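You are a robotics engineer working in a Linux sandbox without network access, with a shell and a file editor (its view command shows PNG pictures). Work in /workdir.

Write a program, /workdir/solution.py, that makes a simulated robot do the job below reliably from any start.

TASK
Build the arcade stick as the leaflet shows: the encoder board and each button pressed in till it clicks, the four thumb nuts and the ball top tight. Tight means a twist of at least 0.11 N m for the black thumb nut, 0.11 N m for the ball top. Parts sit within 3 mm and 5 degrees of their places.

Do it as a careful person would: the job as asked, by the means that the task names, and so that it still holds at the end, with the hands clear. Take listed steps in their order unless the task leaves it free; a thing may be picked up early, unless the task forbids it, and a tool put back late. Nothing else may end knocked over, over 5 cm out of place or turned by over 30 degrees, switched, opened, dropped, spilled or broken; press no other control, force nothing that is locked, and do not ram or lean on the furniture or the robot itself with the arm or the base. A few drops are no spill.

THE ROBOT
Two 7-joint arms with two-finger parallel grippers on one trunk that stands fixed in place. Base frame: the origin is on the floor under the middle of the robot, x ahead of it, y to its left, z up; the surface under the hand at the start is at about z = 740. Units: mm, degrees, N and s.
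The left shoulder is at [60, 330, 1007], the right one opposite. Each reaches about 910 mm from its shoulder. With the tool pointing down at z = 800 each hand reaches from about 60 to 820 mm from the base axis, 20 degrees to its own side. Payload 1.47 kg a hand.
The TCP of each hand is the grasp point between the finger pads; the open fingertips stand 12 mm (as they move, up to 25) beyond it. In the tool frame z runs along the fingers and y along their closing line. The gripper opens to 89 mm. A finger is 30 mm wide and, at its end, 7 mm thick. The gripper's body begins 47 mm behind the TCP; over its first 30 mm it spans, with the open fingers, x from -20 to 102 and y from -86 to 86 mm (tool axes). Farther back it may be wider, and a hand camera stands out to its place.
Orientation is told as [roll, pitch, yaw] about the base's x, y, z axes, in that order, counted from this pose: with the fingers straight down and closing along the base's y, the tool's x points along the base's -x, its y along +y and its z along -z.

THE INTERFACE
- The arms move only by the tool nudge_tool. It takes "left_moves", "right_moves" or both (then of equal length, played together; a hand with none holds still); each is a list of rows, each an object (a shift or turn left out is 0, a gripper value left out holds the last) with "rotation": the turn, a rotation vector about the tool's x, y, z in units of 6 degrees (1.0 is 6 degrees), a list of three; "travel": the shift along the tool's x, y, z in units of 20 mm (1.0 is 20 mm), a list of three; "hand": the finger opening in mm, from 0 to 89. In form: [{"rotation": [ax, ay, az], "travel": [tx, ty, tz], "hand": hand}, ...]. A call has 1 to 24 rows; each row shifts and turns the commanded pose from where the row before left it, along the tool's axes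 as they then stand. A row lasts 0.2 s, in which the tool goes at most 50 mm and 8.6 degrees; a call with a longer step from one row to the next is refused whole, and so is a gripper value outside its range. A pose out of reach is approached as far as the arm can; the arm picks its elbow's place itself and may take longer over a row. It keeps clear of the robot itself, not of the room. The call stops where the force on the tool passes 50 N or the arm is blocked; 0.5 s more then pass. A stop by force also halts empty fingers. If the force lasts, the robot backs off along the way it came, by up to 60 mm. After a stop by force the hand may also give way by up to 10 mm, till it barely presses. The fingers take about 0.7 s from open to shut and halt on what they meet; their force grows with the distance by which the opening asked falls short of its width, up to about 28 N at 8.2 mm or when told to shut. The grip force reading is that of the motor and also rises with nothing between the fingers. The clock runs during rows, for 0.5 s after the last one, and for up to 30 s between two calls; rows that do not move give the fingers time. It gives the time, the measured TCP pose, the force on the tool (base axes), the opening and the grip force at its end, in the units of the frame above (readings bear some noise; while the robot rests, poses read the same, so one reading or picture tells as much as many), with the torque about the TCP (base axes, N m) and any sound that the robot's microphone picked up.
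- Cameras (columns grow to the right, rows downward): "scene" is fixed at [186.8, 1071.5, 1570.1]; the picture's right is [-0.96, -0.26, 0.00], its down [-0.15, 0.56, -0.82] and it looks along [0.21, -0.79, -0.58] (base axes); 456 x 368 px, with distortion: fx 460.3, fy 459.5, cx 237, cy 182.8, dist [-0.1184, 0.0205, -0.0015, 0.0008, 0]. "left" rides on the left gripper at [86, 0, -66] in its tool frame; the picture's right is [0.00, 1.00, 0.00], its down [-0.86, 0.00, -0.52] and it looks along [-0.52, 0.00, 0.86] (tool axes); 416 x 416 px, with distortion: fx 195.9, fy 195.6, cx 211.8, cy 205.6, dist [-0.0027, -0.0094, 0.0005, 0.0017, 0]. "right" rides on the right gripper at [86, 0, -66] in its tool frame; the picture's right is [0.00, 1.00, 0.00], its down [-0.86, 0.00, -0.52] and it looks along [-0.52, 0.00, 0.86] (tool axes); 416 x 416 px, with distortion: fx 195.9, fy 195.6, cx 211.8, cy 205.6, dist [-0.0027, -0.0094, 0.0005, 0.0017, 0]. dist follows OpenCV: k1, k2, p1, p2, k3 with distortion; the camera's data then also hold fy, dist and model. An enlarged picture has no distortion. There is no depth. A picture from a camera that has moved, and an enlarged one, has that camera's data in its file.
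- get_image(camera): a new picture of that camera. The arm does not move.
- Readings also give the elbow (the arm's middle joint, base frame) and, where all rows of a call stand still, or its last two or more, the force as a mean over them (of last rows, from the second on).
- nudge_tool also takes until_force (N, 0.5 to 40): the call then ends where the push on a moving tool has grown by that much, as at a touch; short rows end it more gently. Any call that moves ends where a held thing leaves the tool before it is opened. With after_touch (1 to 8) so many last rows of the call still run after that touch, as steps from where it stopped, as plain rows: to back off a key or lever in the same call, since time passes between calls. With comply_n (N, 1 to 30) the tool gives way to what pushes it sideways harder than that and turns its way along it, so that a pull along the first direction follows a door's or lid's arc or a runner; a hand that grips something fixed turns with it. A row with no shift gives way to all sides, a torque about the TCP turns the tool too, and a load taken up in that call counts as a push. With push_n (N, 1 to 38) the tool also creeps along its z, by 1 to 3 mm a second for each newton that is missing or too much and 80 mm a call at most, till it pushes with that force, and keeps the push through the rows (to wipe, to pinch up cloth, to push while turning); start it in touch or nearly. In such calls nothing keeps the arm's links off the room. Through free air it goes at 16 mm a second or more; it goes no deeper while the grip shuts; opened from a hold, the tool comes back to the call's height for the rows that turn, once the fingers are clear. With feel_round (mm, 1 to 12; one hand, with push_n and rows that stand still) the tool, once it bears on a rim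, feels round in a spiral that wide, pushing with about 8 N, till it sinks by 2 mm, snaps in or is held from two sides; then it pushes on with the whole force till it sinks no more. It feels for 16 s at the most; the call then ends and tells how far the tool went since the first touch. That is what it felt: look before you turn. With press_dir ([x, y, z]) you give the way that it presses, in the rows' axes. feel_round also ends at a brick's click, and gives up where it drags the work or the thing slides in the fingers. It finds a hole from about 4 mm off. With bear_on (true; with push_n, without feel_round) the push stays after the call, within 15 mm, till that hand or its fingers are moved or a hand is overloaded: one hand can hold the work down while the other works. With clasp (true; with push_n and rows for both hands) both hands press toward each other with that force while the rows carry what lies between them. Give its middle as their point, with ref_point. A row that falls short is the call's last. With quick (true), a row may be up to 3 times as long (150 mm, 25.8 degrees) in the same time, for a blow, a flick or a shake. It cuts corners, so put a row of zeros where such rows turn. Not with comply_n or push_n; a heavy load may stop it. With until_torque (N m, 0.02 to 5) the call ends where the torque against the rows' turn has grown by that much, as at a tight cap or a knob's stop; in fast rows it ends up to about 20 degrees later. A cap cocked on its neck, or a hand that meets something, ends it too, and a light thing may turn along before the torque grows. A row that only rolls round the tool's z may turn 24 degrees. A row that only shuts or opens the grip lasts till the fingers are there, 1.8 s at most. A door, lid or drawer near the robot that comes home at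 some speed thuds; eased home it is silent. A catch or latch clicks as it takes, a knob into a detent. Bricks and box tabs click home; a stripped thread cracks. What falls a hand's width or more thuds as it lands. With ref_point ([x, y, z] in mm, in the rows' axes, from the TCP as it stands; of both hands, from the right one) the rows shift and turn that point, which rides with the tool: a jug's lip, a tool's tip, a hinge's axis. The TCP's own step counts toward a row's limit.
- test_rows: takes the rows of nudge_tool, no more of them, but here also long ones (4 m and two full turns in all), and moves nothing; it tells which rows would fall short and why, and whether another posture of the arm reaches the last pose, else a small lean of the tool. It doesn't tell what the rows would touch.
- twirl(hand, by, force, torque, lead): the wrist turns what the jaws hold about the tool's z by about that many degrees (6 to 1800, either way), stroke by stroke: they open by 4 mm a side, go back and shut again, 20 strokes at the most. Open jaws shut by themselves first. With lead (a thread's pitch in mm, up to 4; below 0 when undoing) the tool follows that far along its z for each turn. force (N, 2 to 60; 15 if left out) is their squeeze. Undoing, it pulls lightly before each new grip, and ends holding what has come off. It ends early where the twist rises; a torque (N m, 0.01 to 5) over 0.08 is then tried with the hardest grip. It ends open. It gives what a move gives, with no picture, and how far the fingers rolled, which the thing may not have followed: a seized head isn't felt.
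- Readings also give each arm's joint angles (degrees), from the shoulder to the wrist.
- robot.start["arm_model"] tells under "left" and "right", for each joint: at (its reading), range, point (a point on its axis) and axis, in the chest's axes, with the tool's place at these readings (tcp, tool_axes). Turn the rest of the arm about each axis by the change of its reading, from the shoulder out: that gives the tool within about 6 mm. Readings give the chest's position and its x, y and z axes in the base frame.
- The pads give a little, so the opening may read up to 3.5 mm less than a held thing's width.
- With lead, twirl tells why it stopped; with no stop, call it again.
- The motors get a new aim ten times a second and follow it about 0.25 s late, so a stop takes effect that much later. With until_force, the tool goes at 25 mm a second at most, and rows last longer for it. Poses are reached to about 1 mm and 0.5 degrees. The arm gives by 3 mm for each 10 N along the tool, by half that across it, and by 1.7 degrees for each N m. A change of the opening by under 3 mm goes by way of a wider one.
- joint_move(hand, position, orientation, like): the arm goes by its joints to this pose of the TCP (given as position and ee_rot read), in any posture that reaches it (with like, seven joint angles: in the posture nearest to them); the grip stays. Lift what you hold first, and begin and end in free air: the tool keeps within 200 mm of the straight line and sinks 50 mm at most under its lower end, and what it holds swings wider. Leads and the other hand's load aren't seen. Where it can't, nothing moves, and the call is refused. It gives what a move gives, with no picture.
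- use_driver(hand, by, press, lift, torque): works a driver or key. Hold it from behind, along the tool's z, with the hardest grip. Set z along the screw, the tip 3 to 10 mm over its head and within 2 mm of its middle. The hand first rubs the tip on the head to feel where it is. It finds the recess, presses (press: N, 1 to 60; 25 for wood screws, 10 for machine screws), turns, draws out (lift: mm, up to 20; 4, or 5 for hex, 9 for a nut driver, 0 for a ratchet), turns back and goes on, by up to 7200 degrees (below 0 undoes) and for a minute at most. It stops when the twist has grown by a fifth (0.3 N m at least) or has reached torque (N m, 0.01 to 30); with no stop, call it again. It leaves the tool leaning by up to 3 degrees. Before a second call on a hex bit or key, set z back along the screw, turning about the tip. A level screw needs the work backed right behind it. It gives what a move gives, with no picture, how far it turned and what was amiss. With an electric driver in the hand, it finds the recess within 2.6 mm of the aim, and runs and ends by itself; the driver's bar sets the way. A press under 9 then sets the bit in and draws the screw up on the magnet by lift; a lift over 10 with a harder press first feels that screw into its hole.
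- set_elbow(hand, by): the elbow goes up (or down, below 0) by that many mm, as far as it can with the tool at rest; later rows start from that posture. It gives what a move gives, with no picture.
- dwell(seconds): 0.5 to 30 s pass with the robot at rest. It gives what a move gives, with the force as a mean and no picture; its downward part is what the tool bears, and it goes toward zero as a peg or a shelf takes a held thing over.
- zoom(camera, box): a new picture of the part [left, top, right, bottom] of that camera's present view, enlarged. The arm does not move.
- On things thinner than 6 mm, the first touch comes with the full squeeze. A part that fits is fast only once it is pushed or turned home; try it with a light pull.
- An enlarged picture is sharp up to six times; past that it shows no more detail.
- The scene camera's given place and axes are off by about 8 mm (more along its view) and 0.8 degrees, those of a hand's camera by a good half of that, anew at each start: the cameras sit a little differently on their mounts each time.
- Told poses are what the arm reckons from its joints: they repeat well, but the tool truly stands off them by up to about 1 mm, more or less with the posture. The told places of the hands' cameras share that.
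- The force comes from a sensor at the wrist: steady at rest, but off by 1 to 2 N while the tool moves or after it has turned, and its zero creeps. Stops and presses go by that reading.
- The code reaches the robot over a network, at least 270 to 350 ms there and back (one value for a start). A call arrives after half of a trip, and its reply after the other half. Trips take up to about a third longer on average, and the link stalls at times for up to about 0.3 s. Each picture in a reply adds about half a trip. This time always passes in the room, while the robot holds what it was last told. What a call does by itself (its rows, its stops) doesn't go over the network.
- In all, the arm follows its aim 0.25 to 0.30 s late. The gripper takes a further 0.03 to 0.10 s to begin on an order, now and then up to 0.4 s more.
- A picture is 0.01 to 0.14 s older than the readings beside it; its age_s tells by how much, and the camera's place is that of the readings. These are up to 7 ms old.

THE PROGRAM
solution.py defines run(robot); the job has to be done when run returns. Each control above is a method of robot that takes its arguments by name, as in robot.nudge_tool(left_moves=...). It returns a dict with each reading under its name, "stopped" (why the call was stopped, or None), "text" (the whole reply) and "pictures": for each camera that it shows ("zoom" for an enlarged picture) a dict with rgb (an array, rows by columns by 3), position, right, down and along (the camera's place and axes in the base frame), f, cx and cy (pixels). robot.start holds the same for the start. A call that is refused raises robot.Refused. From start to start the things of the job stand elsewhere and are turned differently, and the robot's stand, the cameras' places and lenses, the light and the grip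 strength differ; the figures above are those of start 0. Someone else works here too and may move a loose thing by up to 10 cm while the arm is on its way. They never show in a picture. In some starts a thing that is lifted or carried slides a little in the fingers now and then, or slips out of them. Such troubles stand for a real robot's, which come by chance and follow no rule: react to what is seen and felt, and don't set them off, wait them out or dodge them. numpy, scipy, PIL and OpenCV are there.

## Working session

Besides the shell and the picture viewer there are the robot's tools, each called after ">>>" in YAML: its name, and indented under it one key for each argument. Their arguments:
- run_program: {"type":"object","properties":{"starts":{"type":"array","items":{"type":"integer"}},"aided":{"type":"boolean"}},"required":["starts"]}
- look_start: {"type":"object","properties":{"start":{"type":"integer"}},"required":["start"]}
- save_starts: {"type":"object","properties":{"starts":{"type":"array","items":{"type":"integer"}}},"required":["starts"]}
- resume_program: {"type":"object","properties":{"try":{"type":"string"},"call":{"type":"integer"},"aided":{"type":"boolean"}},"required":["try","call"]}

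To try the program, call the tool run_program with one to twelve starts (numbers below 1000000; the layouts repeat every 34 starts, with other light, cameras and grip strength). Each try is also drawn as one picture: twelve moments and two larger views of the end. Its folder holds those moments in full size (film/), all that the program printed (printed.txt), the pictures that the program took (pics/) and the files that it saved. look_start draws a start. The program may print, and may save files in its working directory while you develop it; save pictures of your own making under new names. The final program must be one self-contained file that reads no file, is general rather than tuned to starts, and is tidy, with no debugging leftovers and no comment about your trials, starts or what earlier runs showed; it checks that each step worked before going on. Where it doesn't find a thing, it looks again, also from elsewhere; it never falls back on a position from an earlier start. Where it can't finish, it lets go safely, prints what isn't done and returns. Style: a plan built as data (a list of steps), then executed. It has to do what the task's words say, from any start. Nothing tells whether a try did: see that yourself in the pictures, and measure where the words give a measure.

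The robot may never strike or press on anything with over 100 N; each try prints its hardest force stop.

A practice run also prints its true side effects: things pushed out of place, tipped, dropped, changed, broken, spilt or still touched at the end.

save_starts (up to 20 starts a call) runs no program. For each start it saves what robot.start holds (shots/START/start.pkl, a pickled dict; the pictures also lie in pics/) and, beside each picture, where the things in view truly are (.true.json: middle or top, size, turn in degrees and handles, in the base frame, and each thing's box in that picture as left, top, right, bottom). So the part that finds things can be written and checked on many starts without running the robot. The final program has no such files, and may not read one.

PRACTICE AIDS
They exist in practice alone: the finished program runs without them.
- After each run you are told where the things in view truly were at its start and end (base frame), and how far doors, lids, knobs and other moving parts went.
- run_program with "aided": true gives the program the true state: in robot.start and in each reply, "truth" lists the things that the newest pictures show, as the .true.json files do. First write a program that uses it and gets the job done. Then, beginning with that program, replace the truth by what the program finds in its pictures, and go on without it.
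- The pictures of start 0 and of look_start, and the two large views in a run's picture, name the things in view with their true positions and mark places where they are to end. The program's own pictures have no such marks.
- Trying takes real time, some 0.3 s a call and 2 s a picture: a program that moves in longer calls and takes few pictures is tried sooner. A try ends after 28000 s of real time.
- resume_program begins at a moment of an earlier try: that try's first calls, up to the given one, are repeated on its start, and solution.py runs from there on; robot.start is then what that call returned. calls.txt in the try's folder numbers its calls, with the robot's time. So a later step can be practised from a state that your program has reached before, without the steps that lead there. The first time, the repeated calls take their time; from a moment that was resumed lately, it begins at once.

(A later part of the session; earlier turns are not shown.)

```bash
cd /workdir; cat > /tmp/a.py <<'E'
import json,glob,pickle
short={'black thumb nut':'N','large button':'B','lever unit':'LEV','shaft sleeve':'SLV','encoder board':'ENC','dust washer':'W','button panel':'P'}
for s in list(range(0,38))+[68,69]:
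    th={}
    for f in sorted(glob.glob(f'shots/{s}/pics/*.true.json')):
        for t in json.load(open(f))['things']:
            th[(t['name'],tuple(t.get('centre',t.get('top',[]))))]=t
    d=pickle.load(open(f'shots/{s}/start.pkl','rb'))
    print('---',s,d['left_position'],d['right_position'],d['chest position'],d['left_ee_rot'],d['right_ee_rot'], d['pictures']['left']['f'])
    print('  '+' '.join(f"{short.get(k[0],k[0])}({k[1][0]:.0f},{k[1][1]:.0f},{k[1][2]:.0f}"+(f",y{th[k]['yaw']:.0f}" if k[0] in('lever unit','encoder board','button panel') else '')+(f",T{th[k]['tilt']}" if th[k]['tilt'] else '')+")" for k in sorted(th)))
E
python3 /tmp/a.py
```

```text
--- 0 [389.8, 41.2, 1058.0] [422.7, -347.3, 1064.8] [0.1, -0.0, 1007.1] [0.0, 0.0, 0.0] [0.0, 0.0, 0.0] 195.9
  N(248,231,758) N(327,-132,758) N(390,218,758) N(545,-27,758) P(408,345,774,y0) W(286,-55,764) ENC(573,-233,754,y146,T10) B(273,-140,764) B(370,-390,753) B(383,-223,764) B(405,-118,764) B(494,-374,753) B(501,-313,764) B(574,-354,764) LEV(490,-123,797,y179) SLV(544,-144,767)
--- 1 [390.9, 25.7, 1070.1] [459.9, -423.3, 1021.1] [-0.0, -0.1, 1007.2] [0.0, 0.0, 0.1] [0.0, 0.0, 0.0] 195.9
  N(279,277,747) N(314,51,758) N(325,-134,758) N(368,27,758) P(458,345,774,y0) W(336,-55,764) ENC(609,-333,753,y-126) B(261,-229,755,T82) B(388,-258,764) B(429,-315,764) B(454,-379,753) B(534,-227,764) B(609,-28,764) B(626,-213,764) LEV(527,-146,797,y-161) SLV(526,227,767)
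--- 2 [377.6, 104.5, 1106.4] [416.9, -201.1, 1024.6] [0.1, 0.0, 1007.0] [0.0, -0.1, 0.0] [0.0, -0.1, 0.0] 195.9
  N(209,73,747,T180) N(294,278,758) N(512,270,758) N(546,273,758) P(408,395,774,y0) W(286,-5,764) ENC(534,-126,759,y-83) B(243,-266,764) B(288,-128,764) B(342,-231,764) B(450,-324,753) B(462,-66,764) B(551,-2,764) B(634,-201,753) LEV(608,-272,786,y3) SLV(400,-148,767)
--- 3 [497.8, 109.4, 1025.2] [381.8, -260.5, 1070.4] [-0.0, -0.0, 1006.9] [-0.1, -0.1, 0.0] [-0.1, 0.1, 0.2] 195.9
  N(314,124,758) N(356,-139,758) N(487,359,758) N(556,213,758) P(458,345,774,y0) W(336,-55,764) ENC(612,-331,759,y-88,T13) B(291,-132,764) B(308,-300,764) B(323,-214,764) B(379,-272,764) B(387,-204,764) B(584,-143,764) B(608,-48,764) LEV(686,-282,786,y67) SLV(393,-123,767)
--- 4 [449.4, 111.8, 1000.4] [394.9, -352.1, 1095.4] [-0.1, 0.0, 1007.0] [0.0, 0.0, 0.0] [-0.4, 0.1, 0.4] 195.9
  N(239,200,758) N(334,284,758) N(402,290,758) N(560,-44,758) P(408,395,774,y0) W(286,-5,764) ENC(597,-188,754,y-16,T11) B(240,-73,764) B(252,-137,764) B(270,-196,764) B(272,91,764) B(340,-219,764) B(491,-324,753) B(495,-231,764) LEV(413,-256,797,y19) SLV(417,-195,767)
--- 5 [390.0, 27.8, 1094.9] [433.6, -275.7, 1022.2] [0.0, -0.1, 1006.9] [0.0, 0.1, 0.0] [0.1, -0.1, 0.1] 195.9
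  N(203,333,747,T180) N(239,-70,758) N(315,295,758) N(416,284,758) P(408,395,774,y0) W(286,-5,764) ENC(608,-182,749,y80,T5) B(208,-229,755,T82) B(265,93,764) B(319,-203,764) B(412,-269,764) B(478,-212,764) B(560,47,764) B(601,-288,753) LEV(529,-130,797,y-166) SLV(325,163,767)
--- 6 [380.8, 90.5, 1105.3] [422.5, -326.4, 1014.2] [-0.2, -0.1, 1007.1] [0.0, 0.0, 0.0] [0.0, -0.1, 0.1] 195.9
  N(227,318,747) N(228,200,747) N(247,266,758) N(477,292,758) P(408,395,774,y0) W(286,-5,764) ENC(570,-208,758,y-63,T23) B(264,-292,764) B(273,-138,764) B(371,-72,764) B(381,-337,753) B(448,-83,764) B(471,-199,764) B(481,-334,753) LEV(533,-100,797,y-90) SLV(494,-148,767)
--- 7 [387.1, 58.2, 1092.6] [407.6, -345.1, 1091.3] [0.1, -0.1, 1007.1] [0.0, -0.1, 0.0] [0.0, 0.0, 0.0] 195.9
  N(224,-78,747) N(243,245,758) N(252,128,758) N(320,234,758) P(408,345,774,y0) W(286,-55,764) ENC(536,-275,765,y-90) B(247,-331,764) B(397,-375,753) B(399,-177,764) B(461,-250,764) B(547,-394,753,T180) B(620,-328,753) B(621,-227,753) LEV(520,-175,797,y-62) SLV(320,176,767)
--- 8 [510.5, 11.1, 1040.4] [430.6, -473.9, 1019.0] [0.1, 0.1, 1007.1] [0.0, 0.1, 0.1] [0.1, 0.0, -0.3] 195.9
  N(303,297,758) N(375,87,758) N(421,-138,758) N(492,-109,758) P(458,345,774,y0) W(336,-55,764) ENC(563,-204,759,y-5) B(290,16,764) B(309,-154,764) B(426,-377,753) B(443,-231,764) B(602,10,764) B(644,-256,753) B(686,-189,753) LEV(580,-126,797,y-65) SLV(518,-149,767)
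--- 9 [588.3, 84.8, 1047.5] [384.7, -327.0, 1072.9] [-0.2, 0.1, 1006.9] [0.1, 0.0, 0.0] [0.0, -0.1, -0.1] 195.9
  N(220,152,747) N(296,120,758) N(384,-122,758) N(565,46,758) P(408,345,774,y0) W(286,-55,764) ENC(559,-124,759,y90) B(254,-250,764) B(256,-137,764) B(290,-386,755,T82) B(303,-204,764) B(359,-385,753) B(401,-233,764) B(402,-176,764) LEV(323,-138,797,y-174) SLV(308,-259,767)
--- 10 [457.2, 72.2, 1022.2] [562.3, -360.6, 1017.4] [0.1, 0.1, 1006.9] [0.0, 0.0, 0.0] [-0.1, -0.1, -0.1] 195.9
  N(316,76,758) N(323,112,758) N(372,85,758) N(376,11,758) P(458,345,774,y0) W(336,-55,764) ENC(626,-226,754,y-20,T9) B(260,-225,755,T82) B(322,-387,755,T82) B(332,-229,764) B(387,-377,753) B(425,-155,764) B(448,-212,764) B(455,-269,764) LEV(583,-150,797,y-90) SLV(385,-197,767)
--- 11 [459.3, 54.8, 1001.9] [363.4, -285.1, 1093.0] [0.0, -0.2, 1007.0] [0.0, 0.0, 0.0] [0.1, -0.1, 0.3] 195.9
  N(253,84,747,T180) N(295,308,758) N(370,221,758) N(610,-52,758) P(458,345,774,y0) W(336,-55,764) ENC(356,-354,754,y-106,T9) B(336,-207,764) B(418,-241,764) B(445,-138,764) B(512,-194,764) B(557,-289,764) B(577,-372,753) B(683,-356,753,T180) LEV(604,-196,797,y71) SLV(549,-99,767)
--- 12 [389.0, 44.4, 1081.5] [427.1, -303.9, 1020.7] [0.1, -0.1, 1007.1] [0.0, 0.0, 0.1] [0.0, 0.0, 0.0] 195.9
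  N(276,-49,747) N(314,235,758) N(419,220,758) N(489,218,758) P(458,345,774,y0) W(336,-55,764) ENC(632,-331,753,y-132,T10) B(302,-197,764) B(316,-289,764) B(321,-371,753) B(378,-179,764) B(430,-191,764) B(444,-281,764) B(609,6,764) LEV(583,-150,797,y-90) SLV(281,117,756)
--- 13 [360.2, 153.9, 1090.6] [350.9, -173.9, 1104.1] [-0.0, -0.0, 1006.9] [0.0, 0.0, 0.0] [0.1, -0.1, 0.0] 195.9
  N(223,69,747) N(245,409,758) N(294,94,758) N(315,199,758) P(408,445,774,y0) W(286,45,764) ENC(264,-44,759,y86) B(254,-241,764) B(323,-22,764) B(399,-130,764) B(459,-141,764) B(522,-126,764) B(600,-113,753) B(601,-193,755,T82) LEV(527,-18,797,y81) SLV(321,337,767)
--- 14 [379.7, 95.0, 1086.2] [392.7, -244.9, 1075.3] [0.1, 0.0, 1006.8] [0.0, 0.0, 0.0] [0.0, 0.0, 0.0] 195.9
  N(205,228,747,T180) N(210,-139,747,T180) N(242,11,758) N(576,119,758) P(408,395,774,y0) W(286,-5,764) ENC(621,-266,748,y131,T16) B(239,-80,764) B(345,-172,764) B(428,-284,764) B(457,-81,764) B(527,-274,764) B(559,16,764) B(574,-179,764) LEV(447,-152,797,y65) SLV(274,-137,767)
--- 15 [383.6, 78.9, 1061.6] [399.8, -233.3, 1106.2] [-0.1, 0.1, 1006.9] [0.0, 0.0, 0.0] [0.0, 0.0, 0.1] 195.9
  N(226,45,747) N(516,269,758) N(552,138,758) N(563,251,758) P(408,395,774,y0) W(286,-5,764) ENC(606,-230,748,y83,T16) B(250,115,764) B(270,-216,764) B(372,-343,753,T180) B(403,-199,764) B(458,-111,764) B(472,-323,755,T82) B(528,-175,764) LEV(534,-75,797,y-76) SLV(366,270,767)
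--- 16 [390.0, 34.1, 1100.2] [435.8, -396.2, 1035.8] [0.1, -0.1, 1007.0] [0.0, 0.0, 0.0] [0.0, 0.0, 0.0] 195.9
  N(223,-125,747) N(240,68,758) N(558,204,758) N(559,110,758) P(408,345,774,y0) W(286,-55,764) ENC(538,-339,756,y-144,T9) B(299,29,764) B(363,-374,753) B(363,-176,764) B(432,-298,764) B(470,-133,764) B(559,-153,764) B(612,-257,753) LEV(331,-253,797,y-169) SLV(244,-155,767)
--- 17 [437.6, 150.3, 1027.9] [403.7, -226.6, 1055.4] [-0.0, -0.0, 1006.8] [0.0, 0.0, 0.1] [0.0, 0.0, 0.0] 195.9
  N(201,11,747,T180) N(271,297,758) N(406,269,758) N(451,-102,758) P(408,395,774,y0) W(286,-5,764) ENC(520,-111,759,y96) B(249,-106,764) B(269,-223,764) B(329,-296,764) B(334,-85,764) B(416,-260,764) B(538,-286,764) B(551,-23,764) LEV(614,-261,786,y6) SLV(335,-195,767)
--- 18 [386.5, 62.5, 1058.3] [405.5, -281.0, 1079.1] [-0.1, 0.1, 1006.8] [-0.1, 0.1, 0.2] [0.0, 0.0, 0.0] 195.9
  N(206,-83,747,T180) N(262,124,758) N(272,87,758) N(564,146,758) P(408,395,774,y0) W(286,-5,764) ENC(536,-225,765,y-90) B(253,-172,764) B(259,-247,764) B(335,-84,764) B(340,-302,764) B(379,-227,764) B(458,-80,764) B(531,-70,764) LEV(612,-176,786,y5) SLV(507,-119,767)
--- 19 [437.9, 150.3, 1054.4] [405.7, -221.3, 1028.9] [0.0, 0.2, 1006.9] [0.0, 0.0, 0.0] [0.0, 0.0, 0.1] 195.9
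  N(351,275,758) N(572,206,758) N(574,-5,758) N(604,106,747,T180) P(408,395,774,y0) W(286,-5,764) ENC(360,-96,759,y117) B(245,89,764) B(247,-161,764) B(249,-99,764) B(254,-323,755,T82) B(371,-178,764) B(436,-271,764) B(563,-337,755,T82) LEV(547,-79,797,y-133) SLV(481,-130,767)
--- 20 [462.6, 19.3, 1044.0] [385.0, -257.4, 1105.2] [0.0, 0.1, 1007.0] [0.1, 0.0, 0.0] [0.0, 0.0, -0.1] 195.9
  N(206,-119,747,T180) N(269,327,758) N(545,241,758) N(560,105,758) P(408,345,774,y0) W(286,-55,764) ENC(621,-263,751,y-5,T4) B(259,37,764) B(324,-217,764) B(360,-343,764) B(447,-113,764) B(470,-200,764) B(483,-303,764) B(568,-80,764) LEV(533,-150,797,y-90) SLV(271,-220,767)
--- 21 [385.1, 72.1, 1065.7] [383.3, -360.3, 1109.5] [0.0, -0.1, 1007.0] [0.0, 0.0, 0.0] [0.1, -0.1, 0.1] 195.9
  N(222,304,748,T90) N(223,57,747) N(253,242,758) N(343,-135,758) P(408,395,774,y0) W(286,-5,764) ENC(342,-220,759,y-24,T16) B(251,-243,764) B(383,-328,753) B(391,-95,764) B(452,-67,764) B(560,-27,764) B(614,-181,753) B(621,-268,753) LEV(524,-122,797,y10) SLV(369,-50,767)
--- 22 [376.9, 105.7, 1088.0] [378.0, -266.7, 1095.5] [0.0, -0.1, 1007.0] [0.0, 0.0, 0.0] [0.1, 0.0, -0.1] 195.9
  N(268,397,758) N(330,-140,758) N(459,269,758) N(549,188,758) P(408,395,774,y0) W(286,-5,764) ENC(412,-299,755,y-122,T9) B(250,-176,764) B(281,-62,764) B(286,-243,764) B(380,-78,764) B(456,-164,764) B(572,-299,764) B(610,-175,753) LEV(533,-100,797,y-90) SLV(256,272,767)
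--- 23 [433.7, 161.1, 1053.7] [428.7, -175.0, 1065.7] [0.0, 0.0, 1007.1] [0.0, 0.0, 0.1] [0.0, -0.1, 0.1] 195.9
  N(250,298,758) N(287,146,758) N(313,179,758) N(461,335,758) P(408,445,774,y0) W(286,45,764) ENC(599,-185,754,y-52,T15) B(260,-9,764) B(265,-100,764) B(326,-39,764) B(339,-125,764) B(386,-61,764) B(458,-30,764) B(507,-211,764) LEV(531,-31,797,y98) SLV(279,-167,767)
--- 24 [459.3, 59.3, 1046.4] [483.4, -373.3, 1013.6] [-0.2, -0.1, 1006.8] [0.0, 0.0, 0.0] [0.0, -0.1, -0.1] 195.9
  N(271,203,747) N(289,113,758) N(290,235,758) N(336,-115,758) P(458,345,774,y0) W(336,-55,764) ENC(600,-353,755,y-22,T18) B(303,-401,753,T180) B(376,-387,755,T82) B(445,-335,764) B(468,-144,764) B(525,-196,764) B(561,-123,764) B(614,-241,764) LEV(305,-267,797,y-37) SLV(346,190,767)
--- 25 [382.3, 86.3, 1062.0] [392.4, -244.7, 1056.6] [0.0, -0.0, 1007.1] [0.0, 0.0, 0.1] [0.2, 0.0, 0.0] 195.9
  N(274,213,747) N(351,-102,758) N(351,29,758) N(598,31,758) P(458,345,774,y0) W(336,-55,764) ENC(665,-252,749,y-107) B(289,6,764) B(294,-114,764) B(313,-282,764) B(389,-343,764) B(476,-278,764) B(556,-375,753) B(619,-387,755,T82) LEV(583,-150,797,y-90) SLV(597,-31,767)
--- 26 [454.1, 88.7, 1051.8] [474.1, -318.1, 1041.3] [-0.0, -0.1, 1007.1] [0.0, 0.0, 0.1] [0.1, 0.0, 0.1] 195.9
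  N(203,314,748,T92) N(251,68,758) N(483,267,758) N(546,132,758) P(408,395,774,y0) W(286,-5,764) ENC(449,-299,754,y-62,T9) B(272,-62,764) B(311,-121,764) B(361,-298,764) B(421,-85,764) B(440,-156,764) B(516,-330,753) B(624,-163,753) LEV(551,-161,797,y24) SLV(252,109,767)
--- 27 [462.7, -3.4, 1100.0] [378.9, -264.3, 1073.2] [-0.1, 0.1, 1006.9] [0.0, 0.0, 0.0] [0.0, -0.1, 0.2] 195.9
  N(272,212,747) N(308,12,758) N(311,158,758) N(433,197,758) P(458,295,774,y0) W(336,-105,764) ENC(683,-257,749,y156) B(318,-174,764) B(391,-230,764) B(450,-324,764) B(501,-424,753) B(514,-339,764) B(560,-279,764) B(654,-385,755,T82) LEV(583,-200,797,y-90) SLV(608,-69,767)
--- 28 [451.5, 101.1, 1040.8] [438.8, -318.7, 1029.8] [0.0, 0.1, 1007.0] [0.0, 0.0, 0.1] [0.0, 0.0, 0.1] 195.9
  N(223,312,747) N(288,-109,758) N(387,286,758) N(558,204,758) P(408,395,774,y0) W(286,-5,764) ENC(594,-303,750,y-141,T21) B(249,211,764) B(328,-264,764) B(339,-210,764) B(376,-124,764) B(449,-136,764) B(508,-352,753,T180) B(594,-139,753) LEV(510,-159,797,y87) SLV(220,70,747,T90)
--- 29 [452.1, 97.6, 1020.8] [410.6, -213.8, 1021.9] [0.0, 0.0, 1007.0] [0.0, 0.0, 0.0] [0.0, 0.0, 0.0] 195.9
  N(205,231,747,T180) N(295,198,758) N(390,279,758) N(551,248,758) P(408,395,774,y0) W(286,-5,764) ENC(542,-208,765,y-139) B(251,-182,764) B(304,-321,753) B(390,-212,764) B(392,-352,753,T180) B(447,-209,764) B(539,-334,753) B(557,-1,764) LEV(553,-83,797,y18) SLV(346,-148,767)
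--- 30 [449.7, 110.9, 1018.7] [385.2, -257.3, 1106.2] [0.0, 0.1, 1007.2] [-0.1, -0.1, 0.2] [0.0, 0.0, 0.0] 195.9
  N(227,-97,747) N(244,312,758) N(254,60,758) N(359,-55,758) P(408,395,774,y0) W(286,-5,764) ENC(536,-225,765,y-90) B(253,-154,764) B(332,-109,764) B(342,-323,753) B(398,-194,764) B(415,-293,764) B(468,-139,764) B(615,-183,753) LEV(533,-100,797,y-90) SLV(548,-19,767)
--- 31 [506.3, 100.7, 1035.1] [409.2, -216.5, 1075.1] [-0.0, -0.2, 1007.0] [0.0, 0.0, 0.0] [0.0, -0.1, 0.1] 195.9
  N(303,-121,758) N(311,289,758) N(432,209,758) N(599,243,758) P(458,345,774,y0) W(336,-55,764) ENC(678,-225,749,y-161) B(295,-341,764) B(296,-170,764) B(357,-133,764) B(361,-206,764) B(555,-242,764) B(588,-320,764) B(609,-81,764) LEV(583,-150,797,y-90) SLV(534,235,767)
--- 32 [388.6, 45.9, 1083.2] [383.1, -259.1, 1082.7] [0.1, 0.0, 1006.9] [0.0, 0.0, 0.0] [0.0, 0.0, 0.0] 195.9
  N(205,-125,747,T180) N(226,291,747) N(257,217,758) P(408,395,774,y0) W(286,-5,764) ENC(543,-169,759,y-173) B(274,-291,764) B(312,110,764) B(405,-265,764) B(414,-324,753) B(486,-260,764) B(508,-329,753) B(558,22,764) B(601,-268,753) LEV(501,-85,797,y70) SLV(562,88,767)
--- 33 [451.8, 100.3, 1008.4] [446.9, -372.5, 1002.1] [0.1, 0.1, 1007.2] [0.0, 0.0, 0.0] [0.0, -0.1, 0.0] 195.9
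  N(227,45,747) N(228,333,747) N(395,284,758) N(511,-80,758) P(408,395,774,y0) W(286,-5,764) ENC(536,-225,765,y-90) B(221,-237,755,T82) B(252,-176,764) B(295,-301,764) B(332,-92,764) B(457,-198,764) B(468,-66,764) B(470,-259,764) LEV(615,-280,786,y28) SLV(338,-158,767)
--- 34 [463.4, -5.7, 1030.1] [443.6, -446.2, 1036.2] [0.0, 0.1, 1007.1] [0.0, 0.0, 0.1] [0.0, 0.0, 0.1] 195.9
  N(248,231,758) N(327,-132,758) N(390,218,758) N(545,-27,758) P(408,345,774,y0) W(286,-55,764) ENC(573,-233,754,y146,T10) B(273,-140,764) B(370,-390,753) B(383,-223,764) B(405,-118,764) B(494,-374,753) B(501,-313,764) B(574,-354,764) LEV(490,-123,797,y179) SLV(544,-144,767)
--- 35 [462.5, 12.4, 1081.9] [426.4, -500.6, 1098.1] [-0.0, -0.1, 1007.0] [0.1, 0.0, 0.0] [0.0, 0.0, 0.2] 195.9
  N(279,277,747) N(314,51,758) N(325,-134,758) N(368,27,758) P(458,345,774,y0) W(336,-55,764) ENC(609,-333,753,y-126) B(261,-229,755,T82) B(388,-258,764) B(429,-315,764) B(454,-379,753) B(534,-227,764) B(609,-28,764) B(626,-213,764) LEV(527,-146,797,y-161) SLV(526,227,767)
--- 36 [374.6, 114.2, 1106.8] [398.6, -235.5, 1066.2] [0.1, -0.0, 1007.1] [0.0, 0.0, 0.0] [0.0, 0.0, 0.0] 195.9
  N(209,73,747,T180) N(294,278,758) N(512,270,758) N(546,273,758) P(408,395,774,y0) W(286,-5,764) ENC(534,-126,759,y-83) B(243,-266,764) B(288,-128,764) B(342,-231,764) B(450,-324,753) B(462,-66,764) B(551,-2,764) B(634,-201,753) LEV(608,-272,786,y3) SLV(400,-148,767)
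--- 37 [456.4, 75.4, 1019.7] [412.1, -212.0, 1075.6] [0.1, -0.1, 1007.1] [0.0, 0.0, 0.0] [0.1, 0.1, -0.2] 195.9
  N(314,124,758) N(356,-139,758) N(487,359,758) N(556,213,758) P(458,345,774,y0) W(336,-55,764) ENC(612,-331,759,y-88,T13) B(291,-132,764) B(308,-300,764) B(323,-214,764) B(379,-272,764) B(387,-204,764) B(584,-143,764) B(608,-48,764) LEV(686,-282,786,y67) SLV(393,-123,767)
--- 68 [463.3, -11.6, 1071.4] [411.5, -370.9, 1025.5] [-0.0, 0.0, 1007.1] [0.0, 0.1, 0.1] [0.0, 0.0, 0.0] 195.9
  N(248,231,758) N(327,-132,758) N(390,218,758) N(545,-27,758) P(408,345,774,y0) W(286,-55,764) ENC(573,-233,754,y146,T10) B(273,-140,764) B(370,-390,753) B(383,-223,764) B(405,-118,764) B(494,-374,753) B(501,-313,764) B(574,-354,764) LEV(490,-123,797,y179) SLV(544,-144,767)
--- 69 [505.7, 8.4, 1023.1] [368.2, -386.9, 1102.4] [0.1, -0.0, 1007.0] [0.0, 0.0, -0.1] [0.0, -0.1, 0.0] 195.9
  N(279,277,747) N(314,51,758) N(325,-134,758) N(368,27,758) P(458,345,774,y0) W(336,-55,764) ENC(609,-333,753,y-126) B(260,-229,755,T82) B(388,-258,764) B(429,-315,764) B(454,-379,753) B(534,-227,764) B(609,-28,764) B(626,-213,764) LEV(527,-146,797,y-161) SLV(526,227,767)
```

```bash
cd /workdir; cat > solution.py <<'E'
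import numpy as np, cv2, pickle
from scipy.spatial.transform import Rotation as Rot
R0=np.diag([-1.,1,-1])
def rot(e): return Rot.from_euler('xyz',e,degrees=True).as_matrix()@R0
class B:
    def __init__(s,robot): s.r=robot; s.last=robot.start
    def pose(s,h): return np.array(s.last[h+'_position']),rot(s.last[h+'_ee_rot'])
    def move(s,h,p,R,hand=None,**kw):
        p0,Ra=s.pose(h); p=np.array(p,float)
        rv=Rot.from_matrix(Ra.T@R).as_rotvec(degrees=True)
        n=int(max(1,np.ceil(np.linalg.norm(p-p0)/40),np.ceil(np.linalg.norm(rv)/8)))
        rows=[]
        for i in range(n):
            Ri=Ra@Rot.from_rotvec(rv*i/n,degrees=True).as_matrix()
            row={'travel':list(Ri.T@(p-p0)/n/20),'rotation':list(rv/n/6)}
            if hand is not None: row['hand']=hand
            rows.append(row)
        for i in range(0,n,24):
            s.last=s.r.nudge_tool(**{h+'_moves':rows[i:i+24]},**kw)
        print(h,p,s.last[h+'_position'],s.last[h+'_ee_rot'],s.last['stopped'],s.last['time_s'],list(s.last['pictures']))
        return s.last
def run(robot):
    b=B(robot)
    r=b.move('left',[540,60,1080],rot([0,-35,0]))
    print(r['text'])
    r=robot.get_image(camera='left')
    print(r['text']); print(r.keys())
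    for y in (40,120,200):
        for x in (90,170,250):
            r=robot.zoom(camera='left',box=[x,y,x+90,y+90])
    print(r['text']); print({k:(v.shape if k=='rgb' else v) for k,v in r['pictures']['zoom'].items()})
    print([m for m in dir(robot)])
E
```

```text
(no output)
```

>>> run_program:
  starts: [0]

```text
start 0: the program ran to its end; ended at 6 s after 11 calls; force stops 0; side effects: none; picture: runs/003_start0/film.png
truly, at the start (base frame, mm): lever unit middle [490.0, -123.0, 797.0], turned 179.0 degrees; button panel middle [408.0, 345.0, 774.0], turned 0.0 degrees; shaft sleeve middle [544.0, -144.0, 767.0], turned 50.0 degrees; dust washer middle [286.0, -55.0, 764.0], turned -90.0 degrees; encoder board middle [573.0, -233.0, 754.0], turned 146.0 degrees; black thumb nut middle [327.0, -132.0, 758.0], turned 131.0 degrees; black thumb nut middle [248.0, 231.0, 758.0], turned -62.0 degrees; black thumb nut middle [390.0, 218.0, 758.0], turned 42.0 degrees; black thumb nut middle [545.0, -27.0, 758.0], turned -96.0 degrees; large button middle [273.0, -140.0, 764.0], turned 61.0 degrees; large button middle [574.0, -354.0, 764.0], turned 80.0 degrees; large button middle [405.0, -118.0, 764.0], turned 134.0 degrees; large button middle [370.0, -390.0, 753.0], turned -177.0 degrees; large button middle [501.0, -313.0, 764.0], turned -153.0 degrees; large button middle [494.0, -374.0, 753.0], turned -81.0 degrees; large button middle [383.0, -223.0, 764.0], turned -32.0 degrees
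truly, at the end (base frame, mm): lever unit middle [490.0, -123.0, 797.0], turned 179.0 degrees; button panel middle [408.0, 345.0, 774.0], turned 0.0 degrees; shaft sleeve middle [544.0, -144.0, 767.0], turned 50.0 degrees; dust washer middle [286.0, -55.0, 764.0], turned -90.0 degrees; encoder board middle [573.0, -233.0, 754.0], turned 146.0 degrees; black thumb nut middle [327.0, -132.0, 758.0], turned 131.0 degrees; black thumb nut middle [248.0, 231.0, 758.0], turned -62.0 degrees; black thumb nut middle [390.0, 218.0, 758.0], turned 42.0 degrees; black thumb nut middle [545.0, -27.0, 758.0], turned -96.0 degrees; large button middle [273.0, -140.0, 764.0], turned 61.0 degrees; large button middle [574.0, -354.0, 764.0], turned 80.0 degrees; large button middle [405.0, -118.0, 764.0], turned 134.0 degrees; large button middle [370.0, -390.0, 753.0], turned -177.0 degrees; large button middle [501.0, -313.0, 764.0], turned -153.0 degrees; large button middle [494.0, -374.0, 753.0], turned -81.0 degrees; large button middle [383.0, -223.0, 764.0], turned -32.0 degrees
left [ 540.   60. 1080.] [540.0, 60.4, 1080.1] [0.2, -34.9, -0.1] None 1.9 []
time_s: 1.9
left_position: [540.0, 60.4, 1080.1]
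left_ee_rot: [0.2, -34.9, -0.1]
left_wrist_force: [-0.5, 0.0, -0.1]
left_wrist_torque: [0.0, -0.07, -0.01]
left_gripper_width: 88.8
left_finger_force: 0.0
left_joint angles: [27.4, -6.6, 7.3, 117.3, -27.5, 43.0, -129.3]
left_elbow: [73.1, 316.1, 1304.0]
right_position: [422.7, -347.3, 1064.8]
right_ee_rot: [0.0, 0.0, 0.0]
right_wrist_force: [0.4, 0.5, 0.1]
right_wrist_torque: [-0.07, 0.07, -0.01]
right_gripper_width: 88.8
right_finger_force: 0.1
right_joint angles: [-67.2, -38.0, 46.7, 121.5, 26.7, 87.0, 151.3]
right_elbow: [36.0, -175.0, 1260.0]
left joints allow a turn about the tool's z of: [40.0, -310.0]
chest position: [0.1, -0.0, 1007.1]
chest axes: [[1.0, 0.0, 0.0], [0.0, 1.0, 0.0], [0.0, 0.0, 1.0]]
taken
dict_keys(['stopped', 'text', 'taken', 'pictures'])
4.60 times; it has an f, cx and cy of its own
{'position': array([ 431. ,   60.8, 1084.6]), 'right': array([0.0015, 1.    , 0.0023]), 'down': array([ 0.4057, -0.0026,  0.914 ]), 'along': array([ 9.140e-01, -4.000e-04, -4.057e-01]), 'f': 902.1, 'cx': -175.4, 'cy': 25.8, 'age_s': 0.041, 'rgb': (416, 416, 3)}
['Refused', '__class__', '__delattr__', '__dict__', '__dir__', '__doc__', '__eq__', '__firstlineno__', '__format__', '__ge__', '__getattr__', '__getattribute__', '__getstate__', '__gt__', '__hash__', '__init__', '__init_subclass__', '__le__', '__lt__', '__module__', '__ne__', '__new__', '__reduce__', '__reduce_ex__', '__repr__', '__setattr__', '__sizeof__', '__static_attributes__', '__str__', '__subclasshook__', '__weakref__', '_answer', '_n', 'start']
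```

```bash
cd /workdir; ls -R runs/003_start0; cat runs/003_start0/calls.txt; cat > mont.py <<'E'
import sys,glob
from PIL import Image,ImageDraw
# usage: mont.py out ncol scale rot files...
out,nc,sc,rot=sys.argv[1],int(sys.argv[2]),float(sys.argv[3]),int(sys.argv[4])
fs=sys.argv[5:]
w=int(416*sc)
W=Image.new('RGB',(w*nc,w*((len(fs)+nc-1)//nc)))
for i,f in enumerate(fs):
    im=Image.open(f).convert('RGB'); k=w/max(im.size); im=im.resize((int(im.size[0]*k),int(im.size[1]*k)),Image.LANCZOS)
    if rot==1: im=im.rotate(180)
    if rot!=2: ImageDraw.Draw(im).text((3,3),f.split('/')[1][:14]+' '+f.split('/')[-1],fill=(255,0,255))
    W.paste(im,(w*(i%nc),w*(i//nc)))
if rot==2: W=W.rotate(180)
W.save(out)
E
python3 mont.py my/l.png 3 1 2 runs/003_start0/pics/*zoom*.png
```

```text
runs/003_start0:
calls.txt
film
film.png
pics
printed.txt
solution.py

runs/003_start0/film:
00_0s.png
01_0s.png
02_0s.png
03_5s.png
04_5s.png
05_5s.png
06_5s.png
07_5s.png
08_5s.png
09_6s.png
10_6s.png
11_6s.png

runs/003_start0/pics:
000_left.json
000_left.png
000_right.json
000_right.png
000_scene.json
000_scene.png
002_left.json
002_left.png
003_zoom.json
003_zoom.png
004_zoom.json
004_zoom.png
005_zoom.json
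005_zoom.png
006_zoom.json
006_zoom.png
007_zoom.json
007_zoom.png
008_zoom.json
008_zoom.png
009_zoom.json
009_zoom.png
011_zoom.json
011_zoom.png
012_zoom.json
012_zoom.png
1 1.9 s nudge_tool
2 2.2 s get_image
3 2.6 s zoom
4 3.0 s zoom
5 3.5 s zoom
6 3.9 s zoom
7 4.4 s zoom
8 4.8 s zoom
9 5.2 s zoom
10 5.7 s zoom
11 6.1 s zoom
```

View /workdir/my/l.png

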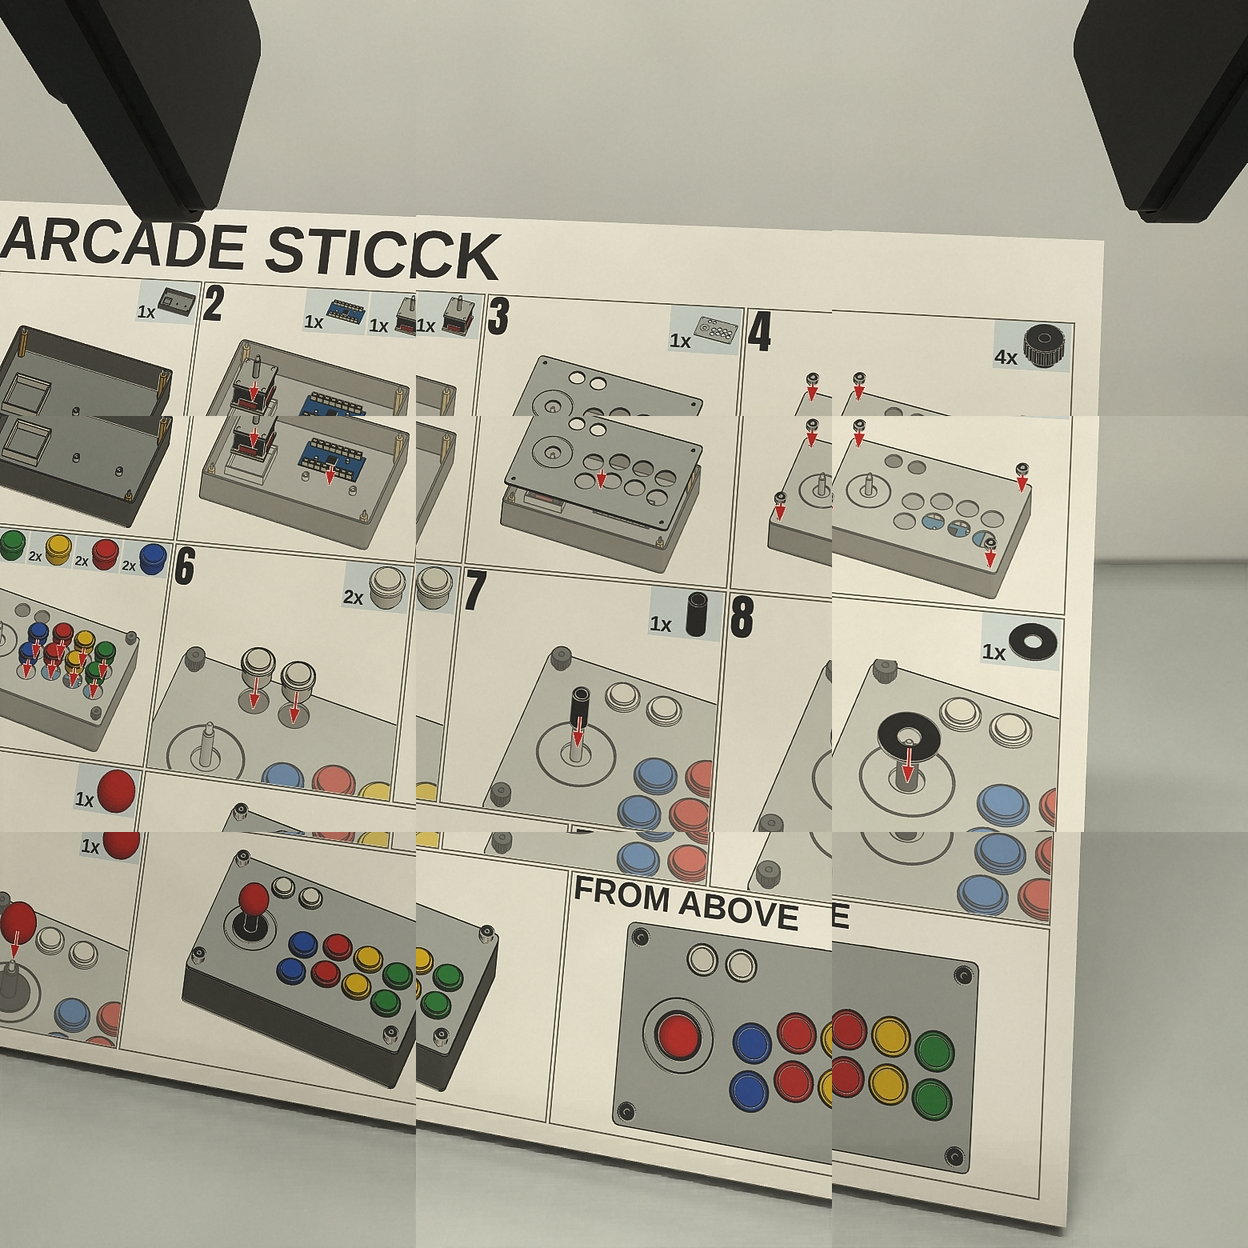

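```bash
cd /workdir; cat > xlib.py <<'E'
import numpy as np, cv2, pickle
from scipy.spatial.transform import Rotation as Rot
R0=np.diag([-1.,1,-1])
def rot(e): return Rot.from_euler('xyz',e,degrees=True).as_matrix()@R0
class B:
    def __init__(s,robot): s.r=robot; s.last=robot.start; s.n=0; s.truth={}
    def pose(s,h): return np.array(s.last[h+'_position']),rot(s.last[h+'_ee_rot'])
    def move(s,h,p,R,hand=None,step=40,**kw):
        p0,Ra=s.pose(h); p=np.array(p,float)
        rv=Rot.from_matrix(Ra.T@R).as_rotvec(degrees=True)
        n=int(max(1,np.ceil(np.linalg.norm(p-p0)/step),np.ceil(np.linalg.norm(rv)/8)))
        rows=[]
        for i in range(n):
            Ri=Ra@Rot.from_rotvec(rv*i/n,degrees=True).as_matrix()
            row={'travel':list(Ri.T@(p-p0)/n/20),'rotation':list(rv/n/6)}
            if hand is not None: row['hand']=hand
            rows.append(row)
        for i in range(0,n,24):
            s.last=s.r.nudge_tool(**{h+'_moves':rows[i:i+24]},**kw)
        print(h,p,s.last[h+'_position'],s.last[h+'_ee_rot'],s.last['stopped'],s.last['time_s'],s.last[h+'_joint angles'])
        return s.last
    def zoom(s,h,P,size,name=None):
        p,R=s.pose(h); c=p+R@[86,0,-66]
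        d=R.T@(np.array(P,float)-c)
        x,y,z=d[1],d@[-.856,0,-.517],d@[-.517,0,.856]
        u,v=211.8+195.9*x/z,205.6+195.6*y/z; r=size/2*195.9/z
        r=max(r,20)
        box=[max(0,u-r),max(0,v-r),min(415,u+r),min(415,v+r)]
        try: o=s.r.zoom(camera=h,box=[int(round(a)) for a in box])
        except s.r.Refused as e: print('refused',name,box,e); return
        for t in o.get('truth',[]):
            k=(t['name'],tuple(t.get('centre',[])))
            if k not in s.truth: s.truth[k]=t; print('  T',t)
        pic=o['pictures']['zoom']; s.n+=1
        if name:
            cv2.imwrite(f'z{s.n:02d}_{name}.png',pic['rgb'][...,::-1]); pickle.dump(pic,open(f'z{s.n:02d}_{name}.pkl','wb'))
        return pic
    def view(s,h,P,dist,yaw,size,name,tilt=0,pitch=0):
        """camera dist from P, ray tilted 'tilt' deg from vertical along yaw heading"""
        R=rot([0,pitch,yaw]); a=np.radians(yaw); t=np.radians(tilt)
        ray=np.array([np.cos(a)*np.sin(t),np.sin(a)*np.sin(t),-np.cos(t)])
        c=np.array(P,float)-dist*ray
        s.move(h,c-R@[86,0,-66],R)
        return s.zoom(h,P,size,name)
E
cat xlib.py - > solution.py <<'E'
def run(robot):
    b=B(robot)
    print(robot.start['truth'])
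    b.view('left',[440,80,770],260,0,340,'case',0,15)
    b.zoom('left',[440,150,760],110,'seat')
    b.zoom('left',[440,30,760],110,'pins')
    b.zoom('left',[365,-55,800],70,'post')
    b.zoom('left',[286,60,755],220,'pegs')
    b.view('left',[408,345,774],280,0,320,'panel',0,15)
    b.view('left',[408,345,774],320,30,320,'panelside',65,-45)
    b.move('left',[400,300,1050],rot([0,0,0]))
    b.view('right',[573,-233,754],220,0,130,'enc',0,10)
    b.zoom('right',[490,-123,797],130,'lev')
    b.zoom('right',[544,-144,767],60,'slv')
    b.zoom('right',[501,-313,764],60,'btn')
    b.view('right',[573,-233,754],260,0,130,'enc',50,-30)
    b.zoom('right',[490,-123,797],130,'lev')
    b.zoom('right',[501,-313,764],60,'btn')
    b.view('right',[300,-200,754],260,0,300,'area',0,10)
    b.zoom('right',[286,-55,764],70,'washer')
    b.zoom('right',[327,-132,758],40,'nut')
    b.zoom('right',[316,-245,770],70,'ball')
    b.view('right',[300,-150,760],300,70,200,'area',70,-48)
    b.zoom('right',[286,-55,764],70,'washer')
    b.zoom('right',[327,-132,758],40,'nut')
    b.zoom('right',[316,-245,770],70,'ball')
    b.zoom('right',[273,-160,764],90,'btn')
    b.zoom('right',[490,-123,797],130,'lev')
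    b.zoom('right',[365,-55,800],100,'post')
E
```

```text
(no output)
```

>>> run_program:
  starts: [0]
  aided: true

```text
start 0: the program ran to its end; ended at 32 s after 33 calls; force stops 0; side effects: none; picture: runs/004_start0/film.png
truly, at the start (base frame, mm): lever unit middle [490.0, -123.0, 797.0], turned 179.0 degrees; button panel middle [408.0, 345.0, 774.0], turned 0.0 degrees; shaft sleeve middle [544.0, -144.0, 767.0], turned 50.0 degrees; dust washer middle [286.0, -55.0, 764.0], turned -90.0 degrees; encoder board middle [573.0, -233.0, 754.0], turned 146.0 degrees; black thumb nut middle [327.0, -132.0, 758.0], turned 131.0 degrees; black thumb nut middle [248.0, 231.0, 758.0], turned -62.0 degrees; black thumb nut middle [390.0, 218.0, 758.0], turned 42.0 degrees; black thumb nut middle [545.0, -27.0, 758.0], turned -96.0 degrees; large button middle [273.0, -140.0, 764.0], turned 61.0 degrees; large button middle [574.0, -354.0, 764.0], turned 80.0 degrees; large button middle [405.0, -118.0, 764.0], turned 134.0 degrees; large button middle [370.0, -390.0, 753.0], turned -177.0 degrees; large button middle [501.0, -313.0, 764.0], turned -153.0 degrees; large button middle [494.0, -374.0, 753.0], turned -81.0 degrees; large button middle [383.0, -223.0, 764.0], turned -32.0 degrees
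truly, at the end (base frame, mm): lever unit middle [490.0, -123.0, 797.0], turned 179.0 degrees; button panel middle [408.0, 345.0, 774.0], turned 0.0 degrees; shaft sleeve middle [544.0, -144.0, 767.0], turned 50.0 degrees; dust washer middle [286.0, -55.0, 764.0], turned -90.0 degrees; encoder board middle [573.0, -233.0, 754.0], turned 146.0 degrees; black thumb nut middle [327.0, -132.0, 758.0], turned 131.0 degrees; black thumb nut middle [248.0, 231.0, 758.0], turned -62.0 degrees; black thumb nut middle [390.0, 218.0, 758.0], turned 42.0 degrees; black thumb nut middle [545.0, -27.0, 758.0], turned -96.0 degrees; large button middle [273.0, -140.0, 764.0], turned 61.0 degrees; large button middle [574.0, -354.0, 764.0], turned 80.0 degrees; large button middle [405.0, -118.0, 764.0], turned 134.0 degrees; large button middle [370.0, -390.0, 753.0], turned -177.0 degrees; large button middle [501.0, -313.0, 764.0], turned -153.0 degrees; large button middle [494.0, -374.0, 753.0], turned -81.0 degrees; large button middle [383.0, -223.0, 764.0], turned -32.0 degrees
foot_top_z': [751.0, 765.0]}
  T {'name': 'black thumb nut', 'centre': [248.0, 231.0, 758.0], 'size': [16.0, 16.0, 14.0], 'yaw': -62.0, 'tilt': 0, 'foot_top_z': [751.0, 765.0]}
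  T {'name': 'black thumb nut', 'centre': [390.0, 218.0, 758.0], 'size': [16.0, 16.0, 14.0], 'yaw': 42.0, 'tilt': 0, 'foot_top_z': [751.0, 765.0]}
  T {'name': 'black thumb nut', 'centre': [545.0, -27.0, 758.0], 'size': [16.0, 16.0, 14.0], 'yaw': -96.0, 'tilt': 0, 'foot_top_z': [751.0, 765.0]}
  T {'name': 'large button', 'centre': [273.0, -140.0, 764.0], 'size': [33.0, 33.0, 26.0], 'yaw': 61.0, 'tilt': 0, 'foot_top_z': [751.0, 777.0]}
  T {'name': 'large button', 'centre': [574.0, -354.0, 764.0], 'size': [33.0, 33.0, 26.0], 'yaw': 80.0, 'tilt': 0, 'foot_top_z': [751.0, 777.0]}
  T {'name': 'large button', 'centre': [405.0, -118.0, 764.0], 'size': [33.0, 33.0, 26.0], 'yaw': 134.0, 'tilt': 0, 'foot_top_z': [751.0, 777.0]}
  T {'name': 'large button', 'centre': [370.0, -390.0, 753.0], 'size': [33.0, 33.0, 26.0], 'yaw': -177.0, 'tilt': 0, 'foot_top_z': [740.0, 766.0]}
  T {'name': 'large button', 'centre': [501.0, -313.0, 764.0], 'size': [33.0, 33.0, 26.0], 'yaw': -153.0, 'tilt': 0, 'foot_top_z': [751.0, 777.0]}
  T {'name': 'large button', 'centre': [494.0, -374.0, 753.0], 'size': [33.0, 33.0, 26.0], 'yaw': -81.0, 'tilt': 0, 'foot_top_z': [740.0, 766.0]}
  T {'name': 'large button', 'centre': [383.0, -223.0, 764.0], 'size': [33.0, 33.0, 26.0], 'yaw': -32.0, 'tilt': 0, 'foot_top_z': [751.0, 777.0]}
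left [473.98756408 345.         967.99045759] [474.3, 344.6, 968.6] [0.1, 14.8, -0.1] None 7.0 [-79.0, 8.2, 80.6, 112.9, -7.6, 80.8, -175.3]
left [249.91722871 253.73086944 923.37997938] [254.1, 255.7, 923.7] [0.2, -44.1, 29.3] None 10.3 [-102.4, 70.0, 175.5, 178.1, -46.1, 88.3, -65.6]
left [ 400.  300. 1050.] [401.0, 300.3, 1050.2] [-0.2, 0.1, -0.1] None 13.0 [-85.4, 66.4, 129.7, 123.7, -46.7, 105.3, -126.9]
right [ 646.23268703 -233.          894.06894502] [645.7, -232.2, 893.4] [0.1, 10.1, 0.1] None 15.5 [-134.3, -52.8, 118.3, 74.1, 43.4, 88.4, 166.1]
right [ 481.30662951 -233.          906.96710187] [481.4, -234.0, 907.2] [0.1, -30.1, -0.3] None 19.4 [-48.7, -36.9, 70.5, 151.5, 62.8, 24.2, 151.9]
right [ 373.23268703 -200.          934.06894502] [373.4, -199.4, 934.1] [-0.2, 9.9, 0.0] None 22.9 [-54.4, -41.2, 63.8, 134.6, 36.4, 80.9, 168.6]
right [ 240.03874008 -314.74220769  882.35387797] [239.7, -315.0, 882.2] [-0.4, -48.4, 70.0] None 28.5 [-65.2, -48.9, 13.7, 175.8, 45.8, 90.6, 35.1]
```

```bash
cd /workdir; ls . runs/004_start0; head -c 3000 runs/004_start0/printed.txt; python3 mont.py my/l.png 4 1 0 $(ls runs/004_start0/z*.png | head -12);  python3 mont.py my/m.png 4 1 0 $(ls runs/004_start0/z*.png | tail -n +13)
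```

```text
.:
mont.py
my
pics
runs
shots
solution.py
start0
xlib.py

runs/004_start0:
calls.txt
film
film.png
pics
printed.txt
solution.py
z01_case.pkl
z01_case.png
z02_seat.pkl
z02_seat.png
z03_pins.pkl
z03_pins.png
z04_post.pkl
z04_post.png
z05_pegs.pkl
z05_pegs.png
z06_panel.pkl
z06_panel.png
z07_panelside.pkl
z07_panelside.png
z08_enc.pkl
z08_enc.png
z09_lev.pkl
z09_lev.png
z10_slv.pkl
z10_slv.png
z11_btn.pkl
z11_btn.png
z12_enc.pkl
z12_enc.png
z13_lev.pkl
z13_lev.png
z14_btn.pkl
z14_btn.png
z15_area.pkl
z15_area.png
z16_washer.pkl
z16_washer.png
z17_nut.pkl
z17_nut.png
z18_ball.pkl
z18_ball.png
z19_area.pkl
z19_area.png
z20_washer.pkl
z20_washer.png
z21_nut.pkl
z21_nut.png
z22_ball.pkl
z22_ball.png
z23_btn.pkl
z23_btn.png
z24_lev.pkl
z24_lev.png
z25_post.pkl
z25_post.png
[{'name': 'lever unit', 'centre': [490.0, -123.0, 797.0], 'size': [52.0, 52.0, 92.0], 'yaw': 179.0, 'tilt': 0, 'foot_top_z': [751.0, 843.0]}, {'name': 'button panel', 'centre': [408.0, 345.0, 774.0], 'size': [260.0, 170.0, 3.0], 'yaw': 0.0, 'tilt': 0, 'foot_top_z': [773.0, 776.0]}, {'name': 'shaft sleeve', 'centre': [544.0, -144.0, 767.0], 'size': [14.0, 14.0, 33.0], 'yaw': 50.0, 'tilt': 0, 'foot_top_z': [751.0, 784.0]}, {'name': 'dust washer', 'centre': [286.0, -55.0, 764.0], 'size': [42.0, 42.0, 2.0], 'yaw': -90.0, 'tilt': 0, 'foot_top_z': [763.0, 765.0]}, {'name': 'encoder board', 'centre': [573.0, -233.0, 754.0], 'size': [88.0, 44.0, 17.0], 'yaw': 146.0, 'tilt': 10, 'foot_top_z': [738.0, 771.0]}, {'name': 'black thumb nut', 'centre': [327.0, -132.0, 758.0], 'size': [16.0, 16.0, 14.0], 'yaw': 131.0, 'tilt': 0, 'foot_top_z': [751.0, 765.0]}, {'name': 'black thumb nut', 'centre': [248.0, 231.0, 758.0], 'size': [16.0, 16.0, 14.0], 'yaw': -62.0, 'tilt': 0, 'foot_top_z': [751.0, 765.0]}, {'name': 'black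 thumb nut', 'centre': [390.0, 218.0, 758.0], 'size': [16.0, 16.0, 14.0], 'yaw': 42.0, 'tilt': 0, 'foot_top_z': [751.0, 765.0]}, {'name': 'black thumb nut', 'centre': [545.0, -27.0, 758.0], 'size': [16.0, 16.0, 14.0], 'yaw': -96.0, 'tilt': 0, 'foot_top_z': [751.0, 765.0]}, {'name': 'large button', 'centre': [273.0, -140.0, 764.0], 'size': [33.0, 33.0, 26.0], 'yaw': 61.0, 'tilt': 0, 'foot_top_z': [751.0, 777.0]}, {'name': 'large button', 'centre': [574.0, -354.0, 764.0], 'size': [33.0, 33.0, 26.0], 'yaw': 80.0, 'tilt': 0, 'foot_top_z': [751.0, 777.0]}, {'name': 'large button', 'centre': [405.0, -118.0, 764.0], 'size': [33.0, 33.0, 26.0], 'yaw': 134.0, 'tilt': 0, 'foot_top_z': [751.0, 777.0]}, {'name': 'large button', 'centre': [370.0, -390.0, 753.0], 'size': [33.0, 33.0, 26.0], 'yaw': -177.0, 'tilt': 0, 'foot_top_z': [740.0, 766.0]}, {'name': 'large button', 'centre': [501.0, -313.0, 764.0], 'size': [33.0, 33.0, 26.0], 'yaw': -153.0, 'tilt': 0, 'foot_top_z': [751.0, 777.0]}, {'name': 'large button', 'centre': [494.0, -374.0, 753.0], 'size': [33.0, 33.0, 26.0], 'yaw': -81.0, 'tilt': 0, 'foot_top_z': [740.0, 766.0]}, {'name': 'large button', 'centre': [383.0, -223.0, 764.0], 'size': [33.0, 33.0, 26.0], 'yaw': -32.0, 'tilt': 0, 'foot_top_z': [751.0, 777.0]}]
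left [505.98756408  80.         943.99045759] [506.2, 80.2, 944.4] [-0.1, 15.1, 0.1] None 1.7 [25.0, 19.9, 1.4, 93.4, 6.3, 80.3, -155.3]
  T {'name': 'lever unit', 'centre': [490.0, -123.0, 797.0], 'size': [52.0, 52.0, 92.0], 'yaw': 179.0, 'tilt': 0, 'foot_top_z': [751.0, 843.0]}
  T {'name': 'button panel', 'centre': [408.0, 345.0, 774.0], 'size': [260.0, 170.0, 3.0], 'yaw': 0.0, 'tilt': 0, 'foot_top_z': [773.0, 776.0]}
  T {'name': 'shaft sleeve', 'centre': [544.0, -144.0, 767.0], 'size': [14.0, 14.0, 33.0], 'yaw': 50.0, 'tilt': 0, 'foot_top_z': [751.0, 784.0]}
  T {'name': 'dust washer', 'centre': [286.0, -55.0, 764.0], 'size': [42.0, 42.0, 2.0], 'yaw': -90.0, 'tilt': 0, 'foot_top_z': [763.0, 765.
```

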